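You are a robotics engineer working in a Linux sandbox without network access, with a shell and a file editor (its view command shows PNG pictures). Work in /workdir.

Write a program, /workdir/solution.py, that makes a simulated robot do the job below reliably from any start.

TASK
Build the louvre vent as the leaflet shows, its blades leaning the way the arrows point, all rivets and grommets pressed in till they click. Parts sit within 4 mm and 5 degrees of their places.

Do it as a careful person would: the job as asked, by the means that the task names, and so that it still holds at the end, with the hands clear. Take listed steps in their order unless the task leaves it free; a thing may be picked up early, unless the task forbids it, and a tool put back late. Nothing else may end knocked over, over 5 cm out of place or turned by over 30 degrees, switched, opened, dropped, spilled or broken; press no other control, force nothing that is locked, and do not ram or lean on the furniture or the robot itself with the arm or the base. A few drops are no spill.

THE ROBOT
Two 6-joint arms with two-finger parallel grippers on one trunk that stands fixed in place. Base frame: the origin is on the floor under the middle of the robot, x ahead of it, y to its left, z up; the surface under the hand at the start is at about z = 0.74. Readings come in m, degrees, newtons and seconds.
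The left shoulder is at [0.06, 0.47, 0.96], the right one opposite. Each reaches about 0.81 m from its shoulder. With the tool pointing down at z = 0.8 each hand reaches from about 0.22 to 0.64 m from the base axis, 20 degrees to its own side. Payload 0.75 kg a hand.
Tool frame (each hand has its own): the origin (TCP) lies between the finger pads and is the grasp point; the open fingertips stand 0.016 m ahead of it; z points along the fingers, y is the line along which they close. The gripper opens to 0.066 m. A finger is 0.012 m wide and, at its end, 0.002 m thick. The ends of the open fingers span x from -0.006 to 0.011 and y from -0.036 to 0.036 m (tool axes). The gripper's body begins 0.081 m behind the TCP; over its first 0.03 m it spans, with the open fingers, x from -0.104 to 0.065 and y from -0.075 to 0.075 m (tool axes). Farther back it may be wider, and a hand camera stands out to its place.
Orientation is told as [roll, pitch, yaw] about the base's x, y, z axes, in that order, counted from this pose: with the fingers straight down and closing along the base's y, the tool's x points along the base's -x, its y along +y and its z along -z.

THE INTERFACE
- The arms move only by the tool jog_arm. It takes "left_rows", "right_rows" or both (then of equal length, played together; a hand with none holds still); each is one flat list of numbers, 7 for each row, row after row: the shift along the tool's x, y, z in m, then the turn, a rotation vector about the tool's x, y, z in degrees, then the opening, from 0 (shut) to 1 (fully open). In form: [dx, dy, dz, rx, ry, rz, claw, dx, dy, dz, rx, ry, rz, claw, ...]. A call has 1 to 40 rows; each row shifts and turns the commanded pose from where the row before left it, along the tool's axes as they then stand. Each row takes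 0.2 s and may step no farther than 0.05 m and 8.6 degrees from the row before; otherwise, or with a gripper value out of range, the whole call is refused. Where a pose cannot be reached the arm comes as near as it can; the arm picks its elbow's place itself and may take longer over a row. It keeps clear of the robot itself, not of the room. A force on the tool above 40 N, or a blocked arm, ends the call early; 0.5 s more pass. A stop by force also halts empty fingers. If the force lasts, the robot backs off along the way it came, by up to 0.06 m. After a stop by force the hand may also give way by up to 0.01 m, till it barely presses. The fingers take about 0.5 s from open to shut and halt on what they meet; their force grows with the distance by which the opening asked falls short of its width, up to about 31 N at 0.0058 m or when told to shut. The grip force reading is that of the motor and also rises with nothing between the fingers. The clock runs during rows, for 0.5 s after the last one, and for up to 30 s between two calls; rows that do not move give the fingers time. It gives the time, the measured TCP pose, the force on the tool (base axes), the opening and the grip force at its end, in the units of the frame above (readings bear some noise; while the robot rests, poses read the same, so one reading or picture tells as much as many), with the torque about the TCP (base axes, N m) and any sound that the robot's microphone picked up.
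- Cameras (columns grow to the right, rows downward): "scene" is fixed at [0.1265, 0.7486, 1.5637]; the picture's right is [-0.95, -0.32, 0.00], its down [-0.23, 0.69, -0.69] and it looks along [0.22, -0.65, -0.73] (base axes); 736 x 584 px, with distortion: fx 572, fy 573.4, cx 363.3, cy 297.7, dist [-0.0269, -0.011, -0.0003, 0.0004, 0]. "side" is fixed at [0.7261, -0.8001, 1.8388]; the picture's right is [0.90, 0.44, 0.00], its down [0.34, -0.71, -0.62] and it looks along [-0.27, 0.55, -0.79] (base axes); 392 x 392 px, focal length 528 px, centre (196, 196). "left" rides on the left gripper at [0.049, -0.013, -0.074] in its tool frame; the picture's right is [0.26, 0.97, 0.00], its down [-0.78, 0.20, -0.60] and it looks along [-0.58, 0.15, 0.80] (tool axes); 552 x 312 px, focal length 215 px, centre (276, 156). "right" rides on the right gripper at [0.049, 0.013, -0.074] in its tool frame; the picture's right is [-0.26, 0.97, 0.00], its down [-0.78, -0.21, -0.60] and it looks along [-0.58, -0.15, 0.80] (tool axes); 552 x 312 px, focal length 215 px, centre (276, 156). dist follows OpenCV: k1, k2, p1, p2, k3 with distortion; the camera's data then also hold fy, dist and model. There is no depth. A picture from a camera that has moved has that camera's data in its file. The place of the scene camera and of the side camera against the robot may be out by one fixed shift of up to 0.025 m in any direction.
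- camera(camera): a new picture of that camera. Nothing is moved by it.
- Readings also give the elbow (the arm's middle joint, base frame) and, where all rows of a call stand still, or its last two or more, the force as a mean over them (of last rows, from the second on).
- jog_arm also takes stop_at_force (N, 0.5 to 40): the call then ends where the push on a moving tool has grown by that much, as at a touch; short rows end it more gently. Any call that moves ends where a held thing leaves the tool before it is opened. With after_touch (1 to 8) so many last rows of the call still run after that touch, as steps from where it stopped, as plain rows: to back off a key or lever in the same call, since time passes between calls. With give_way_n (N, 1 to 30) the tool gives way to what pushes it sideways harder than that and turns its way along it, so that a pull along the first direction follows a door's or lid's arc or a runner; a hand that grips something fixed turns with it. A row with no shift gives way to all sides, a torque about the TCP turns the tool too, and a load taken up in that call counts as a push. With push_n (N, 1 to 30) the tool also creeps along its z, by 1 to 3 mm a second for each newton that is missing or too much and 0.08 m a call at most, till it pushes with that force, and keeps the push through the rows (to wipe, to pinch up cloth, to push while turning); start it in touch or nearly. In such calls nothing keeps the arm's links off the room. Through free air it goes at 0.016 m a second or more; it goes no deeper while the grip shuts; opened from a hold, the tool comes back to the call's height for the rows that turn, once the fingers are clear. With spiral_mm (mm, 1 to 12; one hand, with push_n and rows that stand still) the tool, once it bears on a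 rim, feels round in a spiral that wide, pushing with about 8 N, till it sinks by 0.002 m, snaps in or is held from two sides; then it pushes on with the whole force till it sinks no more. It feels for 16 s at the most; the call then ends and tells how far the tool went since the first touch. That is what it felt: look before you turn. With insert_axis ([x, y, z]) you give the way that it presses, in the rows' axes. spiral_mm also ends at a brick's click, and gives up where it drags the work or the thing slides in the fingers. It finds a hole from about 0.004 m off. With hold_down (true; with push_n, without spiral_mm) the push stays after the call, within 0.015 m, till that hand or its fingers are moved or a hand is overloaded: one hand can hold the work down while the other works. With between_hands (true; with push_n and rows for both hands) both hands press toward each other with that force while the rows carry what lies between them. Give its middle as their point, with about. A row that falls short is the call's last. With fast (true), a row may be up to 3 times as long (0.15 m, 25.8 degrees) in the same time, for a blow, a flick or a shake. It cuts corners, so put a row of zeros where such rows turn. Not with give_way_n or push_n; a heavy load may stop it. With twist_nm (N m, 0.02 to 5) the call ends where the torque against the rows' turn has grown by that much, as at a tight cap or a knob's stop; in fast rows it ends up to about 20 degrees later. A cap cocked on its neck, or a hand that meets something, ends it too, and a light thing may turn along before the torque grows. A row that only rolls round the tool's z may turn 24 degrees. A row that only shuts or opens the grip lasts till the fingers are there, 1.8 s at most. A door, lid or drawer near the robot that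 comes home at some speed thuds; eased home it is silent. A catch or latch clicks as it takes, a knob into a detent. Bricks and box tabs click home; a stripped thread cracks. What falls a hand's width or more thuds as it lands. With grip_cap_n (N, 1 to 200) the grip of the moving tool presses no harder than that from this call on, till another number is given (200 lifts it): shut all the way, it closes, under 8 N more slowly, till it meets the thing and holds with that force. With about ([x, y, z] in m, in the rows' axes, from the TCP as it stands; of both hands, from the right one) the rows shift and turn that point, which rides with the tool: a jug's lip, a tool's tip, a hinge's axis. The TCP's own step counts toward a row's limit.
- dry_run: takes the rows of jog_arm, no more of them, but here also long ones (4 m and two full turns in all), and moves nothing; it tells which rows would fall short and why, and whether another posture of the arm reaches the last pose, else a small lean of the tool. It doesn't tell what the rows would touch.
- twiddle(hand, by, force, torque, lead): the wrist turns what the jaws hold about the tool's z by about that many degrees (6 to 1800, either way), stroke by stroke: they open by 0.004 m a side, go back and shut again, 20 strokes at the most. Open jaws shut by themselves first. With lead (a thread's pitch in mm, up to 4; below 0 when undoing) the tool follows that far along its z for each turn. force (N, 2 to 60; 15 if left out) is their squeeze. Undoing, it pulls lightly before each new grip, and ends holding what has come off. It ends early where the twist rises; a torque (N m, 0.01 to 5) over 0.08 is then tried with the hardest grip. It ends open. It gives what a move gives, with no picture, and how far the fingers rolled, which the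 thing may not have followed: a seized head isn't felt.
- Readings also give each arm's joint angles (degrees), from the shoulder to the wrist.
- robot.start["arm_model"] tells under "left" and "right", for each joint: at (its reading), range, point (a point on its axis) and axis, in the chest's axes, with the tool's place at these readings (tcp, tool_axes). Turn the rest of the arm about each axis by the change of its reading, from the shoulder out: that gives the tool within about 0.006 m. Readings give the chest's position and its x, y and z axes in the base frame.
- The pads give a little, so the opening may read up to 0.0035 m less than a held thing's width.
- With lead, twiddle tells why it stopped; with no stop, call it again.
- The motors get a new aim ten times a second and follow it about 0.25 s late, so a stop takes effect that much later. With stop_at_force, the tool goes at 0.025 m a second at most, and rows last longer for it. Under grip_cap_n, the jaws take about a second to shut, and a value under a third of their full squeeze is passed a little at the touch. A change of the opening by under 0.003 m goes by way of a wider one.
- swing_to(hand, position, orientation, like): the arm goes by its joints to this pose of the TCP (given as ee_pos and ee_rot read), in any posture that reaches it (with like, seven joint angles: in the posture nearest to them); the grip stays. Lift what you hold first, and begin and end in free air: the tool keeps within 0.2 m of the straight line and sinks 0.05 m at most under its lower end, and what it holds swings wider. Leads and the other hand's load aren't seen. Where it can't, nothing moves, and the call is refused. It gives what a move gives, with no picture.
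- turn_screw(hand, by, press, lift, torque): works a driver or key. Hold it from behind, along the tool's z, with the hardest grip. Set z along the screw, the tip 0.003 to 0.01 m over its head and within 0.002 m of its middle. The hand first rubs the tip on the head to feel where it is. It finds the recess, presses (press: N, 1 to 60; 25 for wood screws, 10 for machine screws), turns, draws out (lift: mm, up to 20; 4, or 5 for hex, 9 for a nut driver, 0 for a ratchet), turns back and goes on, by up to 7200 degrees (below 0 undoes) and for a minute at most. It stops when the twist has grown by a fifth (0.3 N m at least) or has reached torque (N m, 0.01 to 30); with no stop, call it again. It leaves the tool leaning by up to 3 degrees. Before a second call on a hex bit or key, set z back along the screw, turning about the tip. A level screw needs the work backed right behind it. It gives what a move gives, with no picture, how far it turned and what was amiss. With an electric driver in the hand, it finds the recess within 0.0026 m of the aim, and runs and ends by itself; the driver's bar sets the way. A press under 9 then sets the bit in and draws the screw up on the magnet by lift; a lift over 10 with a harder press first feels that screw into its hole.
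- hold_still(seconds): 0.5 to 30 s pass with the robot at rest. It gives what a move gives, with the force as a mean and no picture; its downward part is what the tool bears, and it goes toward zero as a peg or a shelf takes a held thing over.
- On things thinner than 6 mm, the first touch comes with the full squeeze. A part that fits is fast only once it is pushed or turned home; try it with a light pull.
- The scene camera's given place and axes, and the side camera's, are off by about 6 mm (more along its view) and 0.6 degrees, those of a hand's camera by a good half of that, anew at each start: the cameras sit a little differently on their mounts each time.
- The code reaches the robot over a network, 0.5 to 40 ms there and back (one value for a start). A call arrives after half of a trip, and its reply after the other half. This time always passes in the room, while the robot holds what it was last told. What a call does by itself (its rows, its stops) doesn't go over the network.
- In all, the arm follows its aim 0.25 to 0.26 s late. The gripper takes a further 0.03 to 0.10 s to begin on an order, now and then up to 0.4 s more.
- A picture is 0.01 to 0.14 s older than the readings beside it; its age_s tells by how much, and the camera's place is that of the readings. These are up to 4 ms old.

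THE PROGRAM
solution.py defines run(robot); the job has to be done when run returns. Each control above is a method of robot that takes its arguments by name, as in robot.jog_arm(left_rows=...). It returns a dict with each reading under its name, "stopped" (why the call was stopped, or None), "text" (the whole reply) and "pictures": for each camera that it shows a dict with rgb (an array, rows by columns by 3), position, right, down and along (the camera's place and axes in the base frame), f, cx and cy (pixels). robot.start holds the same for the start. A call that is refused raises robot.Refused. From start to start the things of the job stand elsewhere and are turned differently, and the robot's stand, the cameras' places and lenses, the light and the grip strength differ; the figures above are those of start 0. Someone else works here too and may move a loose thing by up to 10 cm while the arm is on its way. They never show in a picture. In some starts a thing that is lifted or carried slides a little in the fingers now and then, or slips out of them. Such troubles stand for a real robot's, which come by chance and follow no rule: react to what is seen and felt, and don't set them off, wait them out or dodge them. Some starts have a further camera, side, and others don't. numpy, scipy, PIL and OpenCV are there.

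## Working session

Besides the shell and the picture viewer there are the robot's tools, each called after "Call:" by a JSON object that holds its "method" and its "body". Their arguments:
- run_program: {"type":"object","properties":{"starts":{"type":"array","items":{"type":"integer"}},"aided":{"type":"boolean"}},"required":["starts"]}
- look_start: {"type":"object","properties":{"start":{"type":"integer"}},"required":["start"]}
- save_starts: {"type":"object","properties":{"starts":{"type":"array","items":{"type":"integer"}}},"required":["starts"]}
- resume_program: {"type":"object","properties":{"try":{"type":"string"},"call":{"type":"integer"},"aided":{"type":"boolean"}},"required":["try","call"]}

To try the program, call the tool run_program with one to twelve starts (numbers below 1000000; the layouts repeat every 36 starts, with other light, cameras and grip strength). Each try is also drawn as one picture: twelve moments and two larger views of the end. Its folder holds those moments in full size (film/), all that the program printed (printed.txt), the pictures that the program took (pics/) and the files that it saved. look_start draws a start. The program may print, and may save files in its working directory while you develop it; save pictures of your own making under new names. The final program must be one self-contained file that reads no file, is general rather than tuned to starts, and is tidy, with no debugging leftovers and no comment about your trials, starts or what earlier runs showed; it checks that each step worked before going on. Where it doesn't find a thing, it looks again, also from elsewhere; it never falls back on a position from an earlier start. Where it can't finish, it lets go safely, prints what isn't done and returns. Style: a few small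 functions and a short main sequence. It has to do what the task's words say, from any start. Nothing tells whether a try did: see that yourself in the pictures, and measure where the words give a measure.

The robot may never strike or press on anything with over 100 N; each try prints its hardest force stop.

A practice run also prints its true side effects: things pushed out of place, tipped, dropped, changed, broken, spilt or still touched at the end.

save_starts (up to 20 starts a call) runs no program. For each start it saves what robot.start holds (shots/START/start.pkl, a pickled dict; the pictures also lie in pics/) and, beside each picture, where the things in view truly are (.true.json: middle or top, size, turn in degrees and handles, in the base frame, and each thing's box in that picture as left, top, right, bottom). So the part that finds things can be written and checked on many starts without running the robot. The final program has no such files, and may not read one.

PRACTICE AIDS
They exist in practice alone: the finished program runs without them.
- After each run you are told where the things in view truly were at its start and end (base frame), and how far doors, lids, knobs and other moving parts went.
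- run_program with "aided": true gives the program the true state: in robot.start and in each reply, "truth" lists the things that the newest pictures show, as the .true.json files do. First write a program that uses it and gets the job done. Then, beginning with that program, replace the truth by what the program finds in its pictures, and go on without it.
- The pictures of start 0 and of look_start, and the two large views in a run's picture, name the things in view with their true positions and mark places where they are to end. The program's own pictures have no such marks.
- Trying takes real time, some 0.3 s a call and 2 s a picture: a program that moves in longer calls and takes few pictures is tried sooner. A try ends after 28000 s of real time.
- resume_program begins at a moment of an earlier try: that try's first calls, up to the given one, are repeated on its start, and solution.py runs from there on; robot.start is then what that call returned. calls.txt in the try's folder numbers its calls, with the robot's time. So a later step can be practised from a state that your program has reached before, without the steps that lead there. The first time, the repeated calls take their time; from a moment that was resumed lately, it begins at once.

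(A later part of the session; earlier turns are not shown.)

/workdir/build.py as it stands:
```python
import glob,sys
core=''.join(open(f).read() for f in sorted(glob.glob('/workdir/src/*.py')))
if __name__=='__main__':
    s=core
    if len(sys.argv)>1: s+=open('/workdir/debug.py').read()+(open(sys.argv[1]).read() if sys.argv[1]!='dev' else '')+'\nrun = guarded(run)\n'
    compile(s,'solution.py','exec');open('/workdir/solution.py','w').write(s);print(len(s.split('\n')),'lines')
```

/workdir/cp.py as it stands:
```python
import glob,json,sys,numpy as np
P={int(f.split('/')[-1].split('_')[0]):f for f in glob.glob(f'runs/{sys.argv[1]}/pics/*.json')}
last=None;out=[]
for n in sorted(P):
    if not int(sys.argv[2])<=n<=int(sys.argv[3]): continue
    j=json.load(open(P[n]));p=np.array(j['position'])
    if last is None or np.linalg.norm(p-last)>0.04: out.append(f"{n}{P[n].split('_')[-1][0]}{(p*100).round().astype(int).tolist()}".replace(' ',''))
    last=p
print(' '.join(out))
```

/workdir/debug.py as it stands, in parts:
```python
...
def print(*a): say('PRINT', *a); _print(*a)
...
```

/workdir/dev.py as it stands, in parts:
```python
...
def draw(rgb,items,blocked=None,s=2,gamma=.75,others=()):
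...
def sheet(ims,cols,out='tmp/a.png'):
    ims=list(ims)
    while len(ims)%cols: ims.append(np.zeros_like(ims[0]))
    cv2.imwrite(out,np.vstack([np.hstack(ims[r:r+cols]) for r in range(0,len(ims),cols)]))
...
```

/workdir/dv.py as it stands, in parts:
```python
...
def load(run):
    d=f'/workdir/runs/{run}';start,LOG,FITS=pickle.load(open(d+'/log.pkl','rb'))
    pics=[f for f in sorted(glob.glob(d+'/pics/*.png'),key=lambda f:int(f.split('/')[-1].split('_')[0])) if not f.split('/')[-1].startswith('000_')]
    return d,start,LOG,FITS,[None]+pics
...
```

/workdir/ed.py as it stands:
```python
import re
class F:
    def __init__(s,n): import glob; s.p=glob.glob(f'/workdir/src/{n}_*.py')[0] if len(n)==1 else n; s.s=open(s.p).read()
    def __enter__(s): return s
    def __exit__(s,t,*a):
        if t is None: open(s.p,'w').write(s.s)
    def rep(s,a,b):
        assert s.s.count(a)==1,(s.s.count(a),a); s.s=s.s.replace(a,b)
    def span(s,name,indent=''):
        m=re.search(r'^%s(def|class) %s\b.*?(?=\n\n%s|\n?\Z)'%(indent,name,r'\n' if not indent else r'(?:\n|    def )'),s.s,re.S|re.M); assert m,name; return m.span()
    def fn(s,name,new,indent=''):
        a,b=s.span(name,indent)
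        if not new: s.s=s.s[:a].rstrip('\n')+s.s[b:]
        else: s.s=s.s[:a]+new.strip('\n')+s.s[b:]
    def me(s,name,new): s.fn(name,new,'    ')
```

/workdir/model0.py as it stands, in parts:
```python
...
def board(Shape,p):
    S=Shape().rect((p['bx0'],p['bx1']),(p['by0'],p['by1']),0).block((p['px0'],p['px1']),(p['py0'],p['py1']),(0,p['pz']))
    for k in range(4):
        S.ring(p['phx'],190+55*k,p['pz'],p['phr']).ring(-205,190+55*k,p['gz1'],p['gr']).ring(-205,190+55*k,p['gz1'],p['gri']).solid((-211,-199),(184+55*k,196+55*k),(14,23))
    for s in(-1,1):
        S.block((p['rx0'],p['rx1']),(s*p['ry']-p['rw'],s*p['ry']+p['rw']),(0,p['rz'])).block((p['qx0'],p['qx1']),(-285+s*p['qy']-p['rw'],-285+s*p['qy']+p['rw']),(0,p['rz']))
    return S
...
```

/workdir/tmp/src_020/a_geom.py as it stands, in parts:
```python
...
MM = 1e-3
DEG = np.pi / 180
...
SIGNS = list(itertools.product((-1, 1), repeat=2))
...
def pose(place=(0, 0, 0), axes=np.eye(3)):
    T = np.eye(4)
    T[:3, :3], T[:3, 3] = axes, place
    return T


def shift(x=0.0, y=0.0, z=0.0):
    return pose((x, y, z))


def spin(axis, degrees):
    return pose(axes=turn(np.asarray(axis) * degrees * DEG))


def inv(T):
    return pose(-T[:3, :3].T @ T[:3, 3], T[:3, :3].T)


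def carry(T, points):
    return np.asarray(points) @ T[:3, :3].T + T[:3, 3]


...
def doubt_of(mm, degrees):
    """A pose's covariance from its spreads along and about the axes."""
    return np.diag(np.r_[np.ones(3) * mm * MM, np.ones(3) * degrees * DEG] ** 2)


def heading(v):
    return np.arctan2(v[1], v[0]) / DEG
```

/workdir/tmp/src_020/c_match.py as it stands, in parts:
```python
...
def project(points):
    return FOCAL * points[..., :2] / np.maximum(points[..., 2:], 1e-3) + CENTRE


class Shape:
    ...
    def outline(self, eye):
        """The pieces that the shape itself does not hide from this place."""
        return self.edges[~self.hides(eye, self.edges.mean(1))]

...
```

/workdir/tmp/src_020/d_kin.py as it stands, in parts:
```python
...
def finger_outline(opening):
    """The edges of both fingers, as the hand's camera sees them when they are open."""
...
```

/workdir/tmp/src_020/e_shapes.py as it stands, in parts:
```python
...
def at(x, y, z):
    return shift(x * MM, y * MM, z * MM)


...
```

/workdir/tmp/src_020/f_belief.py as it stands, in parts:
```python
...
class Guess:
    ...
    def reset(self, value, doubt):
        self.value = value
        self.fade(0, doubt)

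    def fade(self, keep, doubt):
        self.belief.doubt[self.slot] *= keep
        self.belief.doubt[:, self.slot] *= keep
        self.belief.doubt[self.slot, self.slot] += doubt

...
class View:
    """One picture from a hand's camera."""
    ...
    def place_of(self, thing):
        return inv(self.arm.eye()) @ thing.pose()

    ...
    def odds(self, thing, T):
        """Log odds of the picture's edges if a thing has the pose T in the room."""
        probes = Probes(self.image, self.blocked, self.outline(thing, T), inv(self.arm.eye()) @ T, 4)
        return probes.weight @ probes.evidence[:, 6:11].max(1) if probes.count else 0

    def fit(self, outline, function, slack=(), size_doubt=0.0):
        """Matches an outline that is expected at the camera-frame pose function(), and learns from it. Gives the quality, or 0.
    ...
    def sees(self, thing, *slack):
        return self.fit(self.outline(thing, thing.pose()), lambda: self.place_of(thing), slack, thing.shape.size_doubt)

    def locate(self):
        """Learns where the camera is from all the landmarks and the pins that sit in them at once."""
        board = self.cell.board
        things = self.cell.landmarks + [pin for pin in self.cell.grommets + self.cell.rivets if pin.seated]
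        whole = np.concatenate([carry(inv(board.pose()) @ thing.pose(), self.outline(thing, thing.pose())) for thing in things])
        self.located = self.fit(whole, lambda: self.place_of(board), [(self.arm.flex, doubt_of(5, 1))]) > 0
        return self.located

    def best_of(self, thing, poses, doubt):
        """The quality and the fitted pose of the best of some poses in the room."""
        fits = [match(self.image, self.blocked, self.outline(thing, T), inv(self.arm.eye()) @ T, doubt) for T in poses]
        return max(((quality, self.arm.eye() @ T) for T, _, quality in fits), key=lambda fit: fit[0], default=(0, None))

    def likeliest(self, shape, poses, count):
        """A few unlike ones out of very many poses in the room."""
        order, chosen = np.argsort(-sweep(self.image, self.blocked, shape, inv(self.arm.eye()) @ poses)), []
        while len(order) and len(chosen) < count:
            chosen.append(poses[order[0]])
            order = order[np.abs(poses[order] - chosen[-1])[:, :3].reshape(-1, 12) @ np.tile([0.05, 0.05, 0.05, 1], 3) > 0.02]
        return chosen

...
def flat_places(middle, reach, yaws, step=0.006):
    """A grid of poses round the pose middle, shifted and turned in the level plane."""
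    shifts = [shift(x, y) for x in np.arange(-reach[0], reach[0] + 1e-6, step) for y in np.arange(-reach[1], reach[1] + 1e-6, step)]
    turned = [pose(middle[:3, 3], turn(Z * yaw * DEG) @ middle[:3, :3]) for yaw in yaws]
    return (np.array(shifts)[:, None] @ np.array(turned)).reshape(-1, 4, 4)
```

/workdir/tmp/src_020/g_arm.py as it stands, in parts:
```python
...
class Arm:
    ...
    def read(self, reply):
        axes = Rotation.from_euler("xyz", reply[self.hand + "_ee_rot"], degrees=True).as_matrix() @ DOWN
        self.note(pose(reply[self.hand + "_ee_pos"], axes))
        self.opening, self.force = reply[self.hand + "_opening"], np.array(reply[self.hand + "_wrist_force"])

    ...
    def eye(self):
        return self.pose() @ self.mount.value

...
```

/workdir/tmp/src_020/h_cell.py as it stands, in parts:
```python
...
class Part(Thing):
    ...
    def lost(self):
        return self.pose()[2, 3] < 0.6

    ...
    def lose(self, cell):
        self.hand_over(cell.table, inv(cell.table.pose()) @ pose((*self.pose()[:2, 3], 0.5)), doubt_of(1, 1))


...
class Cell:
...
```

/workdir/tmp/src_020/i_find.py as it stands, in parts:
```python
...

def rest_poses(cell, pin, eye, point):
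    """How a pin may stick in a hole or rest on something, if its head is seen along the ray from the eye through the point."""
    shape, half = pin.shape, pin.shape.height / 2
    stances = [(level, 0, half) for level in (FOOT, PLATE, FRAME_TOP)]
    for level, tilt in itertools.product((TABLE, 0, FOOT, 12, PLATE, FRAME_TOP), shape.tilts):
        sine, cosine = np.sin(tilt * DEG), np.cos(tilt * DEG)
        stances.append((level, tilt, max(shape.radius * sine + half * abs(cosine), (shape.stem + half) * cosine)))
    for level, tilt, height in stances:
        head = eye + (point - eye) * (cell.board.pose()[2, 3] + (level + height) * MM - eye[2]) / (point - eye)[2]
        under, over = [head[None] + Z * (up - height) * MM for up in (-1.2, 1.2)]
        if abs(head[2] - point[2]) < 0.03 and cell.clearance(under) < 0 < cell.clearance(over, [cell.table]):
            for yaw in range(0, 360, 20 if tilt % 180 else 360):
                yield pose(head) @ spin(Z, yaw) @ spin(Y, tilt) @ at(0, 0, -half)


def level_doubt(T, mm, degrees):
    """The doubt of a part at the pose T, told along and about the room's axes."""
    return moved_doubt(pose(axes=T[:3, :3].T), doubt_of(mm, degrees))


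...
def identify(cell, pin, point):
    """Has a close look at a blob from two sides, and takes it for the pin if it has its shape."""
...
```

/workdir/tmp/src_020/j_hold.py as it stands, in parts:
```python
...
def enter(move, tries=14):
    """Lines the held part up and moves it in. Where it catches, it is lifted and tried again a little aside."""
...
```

```bash
cd /workdir && export OMP_NUM_THREADS=1 && python3 - <<'E'
from ed import F
with F('i') as f:
    f.rep('''        under, over = [head[None] + Z * (up - height) * MM for up in (-1.2, 1.2)]
''','''        under, over = head + np.c_[5 * np.array(SIGNS), np.full(4, -1.2 - height)] * MM, head[None] + Z * (1.2 - height) * MM
''')
    f.rep('''+ Z * 0.747])) < 0 else cell.table''','''+ Z * 0.747])) < 4 * MM else cell.table''')
with F('j') as f:
    f.rep('''def enter(move, tries=14):''','''def enter(move):''')
    f.rep('''    for attempt in range(tries):
        aside''','''    for attempt in range(4 if seat.manner == "rough" else 14):
        aside''')
    f.rep('enter(arm.undo, 4)','enter(arm.undo)')
    f.rep('taking += 4 * part.tried','taking += 8 * part.tried')
    f.rep('[-26, -10, -4], [26, 10, 4]','[-26, -5, -4], [26, 5, 4]')
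E
cat dv.py | head -50; cat > h1.py <<'E'
# harness: a cell that is fed the pictures of a try
exec(open('dv.py').read())
import json
class Feed:
    Refused=RuntimeError
    def __init__(s,run):
        s.P={int(f.split('/')[-1].split('_')[0]):f for f in glob.glob(f'runs/{run}/pics/*.png')};s.start=pickle.load(open('shots/0/start.pkl','rb'))
    def camera(s,camera):
        j=json.load(open(s.P[s.n][:-3]+'json'));j['rgb']=cv2.imread(s.P[s.n])[:,:,::-1].copy();s.rgb=j['rgb'];return {'pictures':{camera:j}}
def view_of(cell,n,opening=.066):
    cell.robot.n=n;arm=cell.arms['right' in cell.robot.P[n]];arm.opening=opening;return View(arm)
E
python3 - <<'E'
import os;os.chdir('/workdir')
exec(open('h1.py').read())
cell=Cell(Feed('020_start190'))
cell.table.place.value=shift(.525,-.03,.752);cell.table.place.reset(cell.table.place.value,doubt_of([10,10,3],[.1,.1,1]))
for n in (2,4):
    v=view_of(cell,n);v.blocked[:]=False;print(v.fit(finger_outline(.066),lambda:inv(v.arm.mount.value)))
for n in (8,11,13,18,23,26,28,31,34):
    v=view_of(cell,n);print(n,v.locate(),end=' ')
pin=cell.rivets[0]
seq=[37,40]
def look_at(cell,*a):
    v=view_of(cell,seq.pop(0));v.locate();return v
print(identify(cell,pin,np.array([.65,.164,.76])),pin.carrier.name,(inv(cell.board.pose())@pin.pose()).round(3))
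E
```

```text
import pickle,glob,json,sys,time,build
exec(build.core)
np.set_printoptions(precision=2,suppress=True,linewidth=200)
_d=open('/workdir/dev.py').read();exec(_d[_d.index('def campose'):])
def load(run):
    d=f'/workdir/runs/{run}';start,LOG,FITS=pickle.load(open(d+'/log.pkl','rb'))
    pics=[f for f in sorted(glob.glob(d+'/pics/*.png'),key=lambda f:int(f.split('/')[-1].split('_')[0])) if not f.split('/')[-1].startswith('000_')]
    return d,start,LOG,FITS,[None]+pics
def rgb_of(f): return cv2.imread(f)[:,:,::-1].copy()
def aims(LOG):
    A={}
    for n,(name,k,r) in enumerate(LOG):
        if isinstance(r,str): continue
        if name=='swing_to': A[k['hand']]=pose(k['position'],Rotation.from_euler('xyz',k['orientation'],degrees=True).as_matrix()@DOWN)
        for h in('left','right'):
            for row in np.reshape(k.get(h+'_rows',[]),(-1,7)): A[h]=A[h]@nudge(np.r_[row[:3],row[3:6]*DEG])
        yield n+1,name,k,r,dict(A)
0.7670382931056228
0.756855760476054
8 True 11 True 13 True 18 True 23 True 26 True 28 True 31 True 34 True True board [[ 1.   -0.   -0.    0.12]
 [ 0.    1.    0.    0.19]
 [ 0.   -0.    1.    0.01]
 [ 0.    0.    0.    1.  ]]
```

```bash
cd /workdir && export OMP_NUM_THREADS=1 && python3 - <<'E'
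import os;os.chdir('/workdir')
exec(open('h1.py').read())
old=open('tmp/src_020/i_find.py').read();new=rest_poses
exec(old[old.index('def rest_poses'):old.index('def level_doubt')]);old=rest_poses
for rest_poses in (old,new):
    cell=Cell(Feed('020_start190'))
    cell.table.place.reset(shift(.525,-.03,.752),doubt_of([10,10,3],[.1,.1,1]))
    for n in (2,4):
        v=view_of(cell,n);v.blocked[:]=False;v.fit(finger_outline(.066),lambda:inv(v.arm.mount.value))
    for n in (8,11,13,18,23,26,28,31,34): view_of(cell,n).locate()
    pin=cell.rivets[0];seq=[37,40]
    def look_at(cell,*a):
        v=view_of(cell,seq.pop(0));v.locate();return v
    print(identify(cell,pin,np.array([.65,.164,.76])),pin.carrier.name,(inv(cell.board.pose())@pin.pose())[:3,2:].T*1e3)
E
python3 cp.py 020_start190 830 1120 | cut -c1-1500
```

```text
False board [[   0.   -0. 1000.]
 [-180.  280. -200.]]
True board [[  -2.37    0.64 1000.  ]
 [ 122.4   193.05   11.31]]
831l[30,30,89] 842l[32,-3,93] 859l[25,21,111] 862l[52,15,88] 864l[55,22,87] 866l[22,29,111] 868l[35,29,111] 870l[21,-1,111] 872l[30,7,110] 874l[46,29,110] 876l[39,11,107] 879r[20,-27,111] 881r[33,-27,111] 883r[45,-27,111] 887l[35,6,102] 889l[24,21,111] 891l[52,14,87] 893l[55,22,87] 895l[22,30,111] 897l[35,29,111] 899l[21,-1,112] 901l[30,7,110] 903l[46,29,110] 905l[40,11,107] 908r[20,-27,111] 910r[33,-27,111] 913r[45,-27,111] 916l[35,6,102] 918l[24,21,111] 920l[52,14,87] 922l[55,22,87] 924l[22,30,111] 926l[35,29,111] 928l[21,-1,111] 930l[30,7,110] 932l[46,29,110] 934l[39,11,107] 938r[20,-27,111] 940r[33,-27,111] 942r[45,-27,111] 945l[35,6,103] 947l[24,22,111] 949l[52,14,87] 951l[55,23,87] 953l[22,30,111] 955l[34,29,111] 957l[21,-1,111] 959l[30,7,110] 961l[46,29,110] 963l[39,11,107] 967r[20,-27,111] 969r[33,-27,111] 971r[45,-27,110] 974l[35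,6,102] 976l[25,22,111] 978l[52,15,87] 980l[55,23,86] 982l[22,30,111] 984l[35,30,111] 986l[21,-1,112] 988l[30,8,110] 990l[46,29,110] 992l[40,11,107] 996r[20,-27,111] 998r[33,-27,111] 1000r[45,-27,110] 1003l[35,6,102] 1005l[24,22,111] 1007l[52,15,87] 1009l[55,23,86] 1011l[22,30,111] 1013l[35,30,111] 1015l[21,-1,112] 1017l[30,8,111] 1019l[46,29,110] 1021l[39,11,107] 1025r[20,-27,111] 1027r[33,-27,111] 1029r[45,-27,111] 1032l[35,7,102] 1034l[24,22,111] 1036l[52,15,88] 1038l[55,22,87] 1040l[22,30,111] 1042l[35,29,111] 1044l[21,-1,111] 1046l[30,7,110] 1048l[46,29,110] 1050l[39,11,107] 1053r[20,-27,111] 1055r[33,-27,111] 1057r[45,-27,110] 1060r[23,
```

```bash
cd /workdir && export OMP_NUM_THREADS=1 && sed -n '/^def draw/,/^def [a-z]*(/p' dev.py | head -30; sed -n '/^def sheet/,$p' dev.py | head; cat > h2.py <<'E'
exec(open('h1.py').read())
cell=Cell(Feed('020_start183'))
cell.table.place.reset(shift(.465,.072,.752),doubt_of([10,10,3],[.1,.1,1]))
for n in (2,4):
    v=view_of(cell,n);v.blocked[:]=False;v.fit(finger_outline(.066),lambda:inv(v.arm.mount.value))
for p in cell.combs+cell.blades[:5]+[cell.screen]+cell.grommets: p.lose(cell)
for n in (736,739,752,756,758,761,764,766,777,779,789,800):
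    v=view_of(cell,n);v.arm.flex.fade(1,doubt_of(3,1));print(n,v.locate(),v.sees(cell.blades[5]),end=' ')
print(cell.board.pose()[:3,3])
def hide(view):
    mask=view.blocked.view(np.uint8)
    for t in view.cell.things:
        if t.carrier and t.pose()[2,3]>.6:
            cv2.polylines(mask,project(carry(view.place_of(t),view.outline(t,t.pose()))).round().astype(np.int32),False,1,2)
part=cell.blades[4];B=cell.board.pose();ims=[]
def desc(T):
    L=inv(B)@T;return f'{carry(L,[0,0,.023])*1e3} z{L[:3,2]} len {heading(L[:3,1]):.0f}/{np.arcsin(L[2,1])/DEG:.0f}'
for n in map(int,sys.argv[1:]):
    v=view_of(cell,n);v.locate();hide(v);t0=time.time();B=cell.board.pose()
    places=flat_places(pose((*carry(B,[-.19,-.285,0])[:2],B[2,3])),(.12,.12),range(0,180,5),.007)
    poses=[T for lv in (7,56) for tilt in (0,-35,35,-90,90) for T in v.likeliest(part.shape,places@at(0,0,lv)@spin(Y,tilt),2)]
    t1=time.time();fits=[]
    for T in poses:
        q,F=v.best_of(part,[T],doubt_of([5,5,5],[3,12,3]));fits.append((v.odds(part,F),q,F))
    fits.sort(key=lambda f:-f[0]);print(n,t1-t0,time.time()-t1)
    for o,q,F in fits[:4]: print(f'  {o:.1f} {q:.2f}',desc(F))
    ims.append(draw(cell.robot.rgb,[(part.shape,inv(v.arm.eye())@fits[0][2])],None,s=1.5,gamma=.8))
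sheet(ims,2)
E
python3 h2.py 739 758 766 779 777 800
```

```text
def draw(rgb,items,blocked=None,s=2,gamma=.75,others=()):
    im=cv2.resize((255*(rgb[:,:,::-1]/255.)**gamma).astype(np.uint8),None,fx=s,fy=s,interpolation=cv2.INTER_CUBIC)
    for k,(S,T) in enumerate(items):
        E=in_sight(S,T,list(others)+[it for j,it in enumerate(items) if it[0] is not S])
        E=E[carry(T,E)[...,2].min(1)>.015]
        for e in project(carry(T,E)):
            m=e.mean(0).astype(int)
            if blocked is not None and (not(0<=m[0]<552 and 0<=m[1]<312) or blocked[m[1],m[0]]): continue
            a,b=(e+.5)*s-.5; a,b=a*.8+b*.2,a*.2+b*.8
            cv2.line(im,tuple((a*16).astype(int).tolist()),tuple((b*16).astype(int).tolist()),[(0,255,0),(255,0,255),(255,255,0),(0,0,255)][k%4],1,cv2.LINE_AA,4)
    return im
def sheet(ims,cols,out='tmp/a.png'):
def sheet(ims,cols,out='tmp/a.png'):
    ims=list(ims)
    while len(ims)%cols: ims.append(np.zeros_like(ims[0]))
    cv2.imwrite(out,np.vstack([np.hstack(ims[r:r+cols]) for r in range(0,len(ims),cols)]))
def rectify(rgb,T,o,u,v,ur,vr,s=4,gamma=.6,grid=10):
    "T body->camera; plane through o (mm) spanned by u,v"
    uu,vv=np.meshgrid(np.arange(ur[0],ur[1],1/s),np.arange(vr[1],vr[0],-1/s))
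    P=(np.array(o)+uu[...,None]*np.array(u)+vv[...,None]*np.array(v))*MM
    im=cv2.remap((255*(rgb[:,:,::-1]/255.)**gamma).astype(np.uint8),project(carry(T,P)).astype(np.float32),None,cv2.INTER_CUBIC)
    for a in range(int(np.ceil(ur[0]/grid))*grid,int(ur[1]),grid):
736 True 0 739 True 0.6355201835499179 752 True 0.5490979232422378 756 True 0.6663142477057477 758 True 0.6298301864225483 761 True 0.5102491315068532 764 True 0.6157125679019743 766 True 0.5624335207426205 777 True 0.6587009318768736 779 True 0.6366792423998481 789 True 0.6503888271547725 800 True 0.6557624764138105 [0.46 0.08 0.75]
739 7.779185771942139 0.5469155311584473
  56.9 0.61 [-288.13 -342.29   25.19] z[0.54 0.02 0.84] len 91/-1
  55.0 0.61 [-288.55 -324.21   25.  ] z[0.54 0.01 0.84] len 91/-0
  45.6 0.56 [-252.6  -294.11   53.71] z[0.98 0.01 0.2 ] len 91/1
  43.5 0.59 [-253.67 -272.05   48.09] z[0.99 0.   0.13] len 90/2
758 7.724299192428589 0.5963561534881592
  63.3 0.68 [-283.07 -215.98   77.82] z[0.04 0.   1.  ] len 91/-0
  56.0 0.66 [-258.35 -297.12   47.54] z[ 0.99  0.02 -0.15] len 91/1
  55.2 0.61 [-261.22 -182.14   52.29] z[-0.99 -0.02 -0.12] len 92/2
  52.5 0.59 [-261.03 -203.99   52.91] z[-0.99 -0.02 -0.13] len 91/0
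766 8.488878011703491 0.6397526264190674
  52.3 0.62 [-209.63 -306.55   14.57] z[0.97 0.01 0.23] len 92/4
  40.9 0.61 [-206.42 -311.71    6.26] z[-0.97  0.   -0.23] len 91/4
  39.6 0.57 [-210.54 -296.22   18.01] z[0.96 0.01 0.27] len 91/1
  37.8 0.71 [ -92.31 -402.47   78.24] z[0.04 0.33 0.94] len 179/2
779 8.120726585388184 0.6275672912597656
  58.4 0.64 [-255.46 -231.09   53.28] z[-1.   -0.02 -0.07] len 91/-0
  43.0 0.66 [-254.74 -254.36   54.64] z[-1.   -0.02  0.08] len 91/-0
  40.4 0.61 [-255.14 -263.95   51.04] z[ 1.    0.02 -0.05] len 91/-1
  38.8 0.56 [-206.75 -322.88    4.65] z[-0.99  0.08 -0.09] len -94/-2
777 7.660663843154907 0.5656044483184814
  44.4 0.58 [-208.99 -318.2    15.98] z[-0.99  0.08  0.06] len -95/-1
  36.7 0.55 [-238.28 -297.15   53.01] z[ 0.99 -0.1   0.03] len -96/-2
  34.4 0.60 [-218.1  -327.53   27.17] z[-0.03  0.01  1.  ] len -96/0
  33.0 0.45 [-205.18 -336.03   20.76] z[ 0.57 -0.08  0.82] len -95/-2
800 7.627792596817017 0.6137068271636963
  71.4 0.58 [-278.29 -363.24   28.73] z[ 0.1 -0.   1. ] len 91/0
  69.0 0.57 [-260.36 -213.21   16.74] z[-0.99 -0.02  0.16] len 91/-2
  66.3 0.56 [-263.7  -267.69   55.11] z[-0.99 -0.02 -0.16] len 91/0
  58.3 0.55 [-280.82 -363.19   29.23] z[0.1 0.  1. ] len 91/0
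```

View /workdir/tmp/a.png

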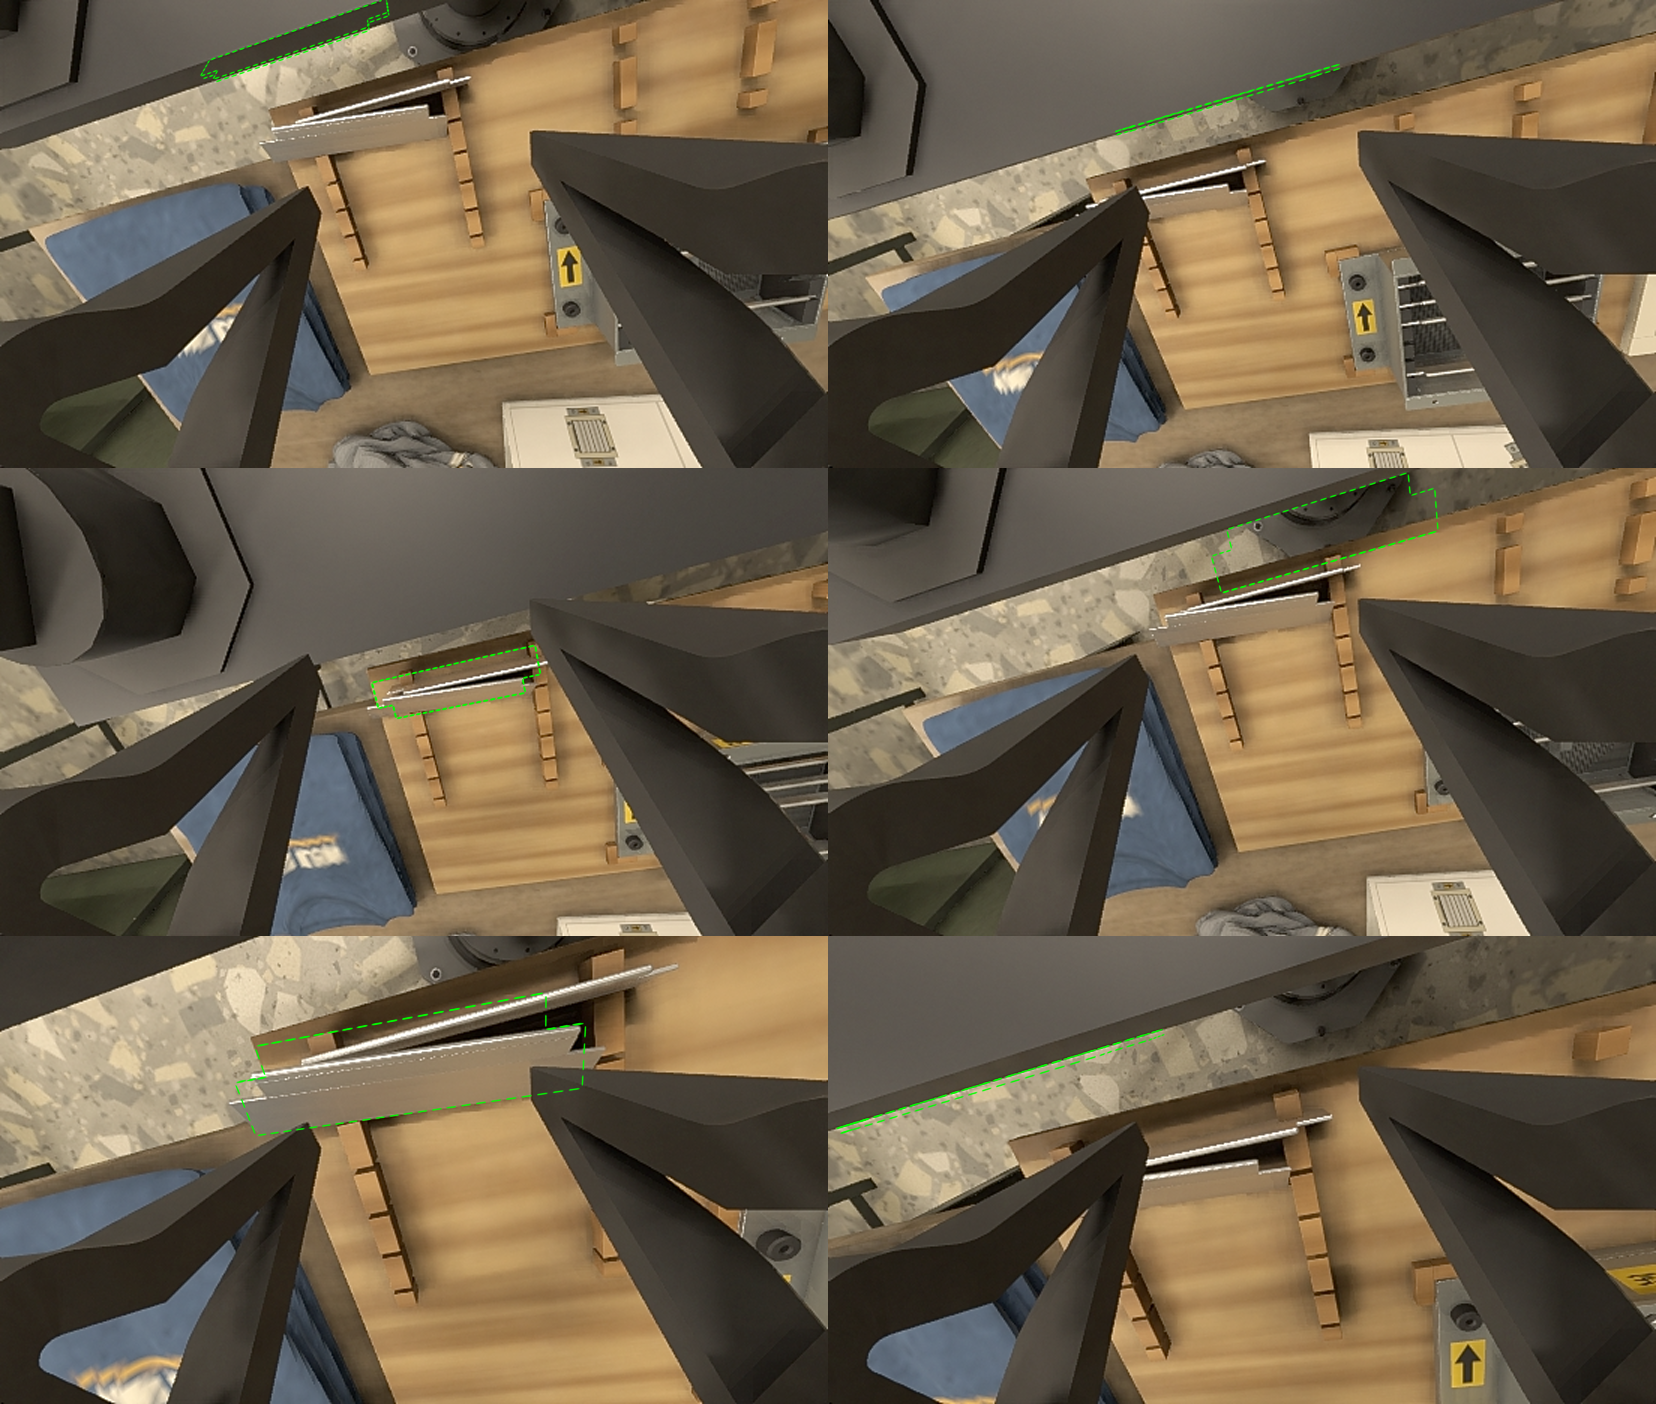

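```bash
cd /workdir && export OMP_NUM_THREADS=1 && python3 - <<'E'
from ed import F
with F('k') as f:
    f.rep('key=lambda rivet: rivet.pose()[1, 3])','key=lambda rivet: (rivet.lost(), rivet.pose()[1, 3]))')
E
timeout 500 python3 fake.py 0 2>&1 | tail -2; python3 build.py dev; rm -rf tmp/src_021; cp -r src tmp/src_021
```

```text
0 sim 1214 calls 642 pics 277 nearest hands 27@517 cpu 24 l28/45/-96 l28/59/-88 r28/59/88 l28/44/-96 l28/44/-96 l28/44/-96 l28/43/-96 l28/44/-96 l28/45/-96 r28/44/86
1740 lines
```

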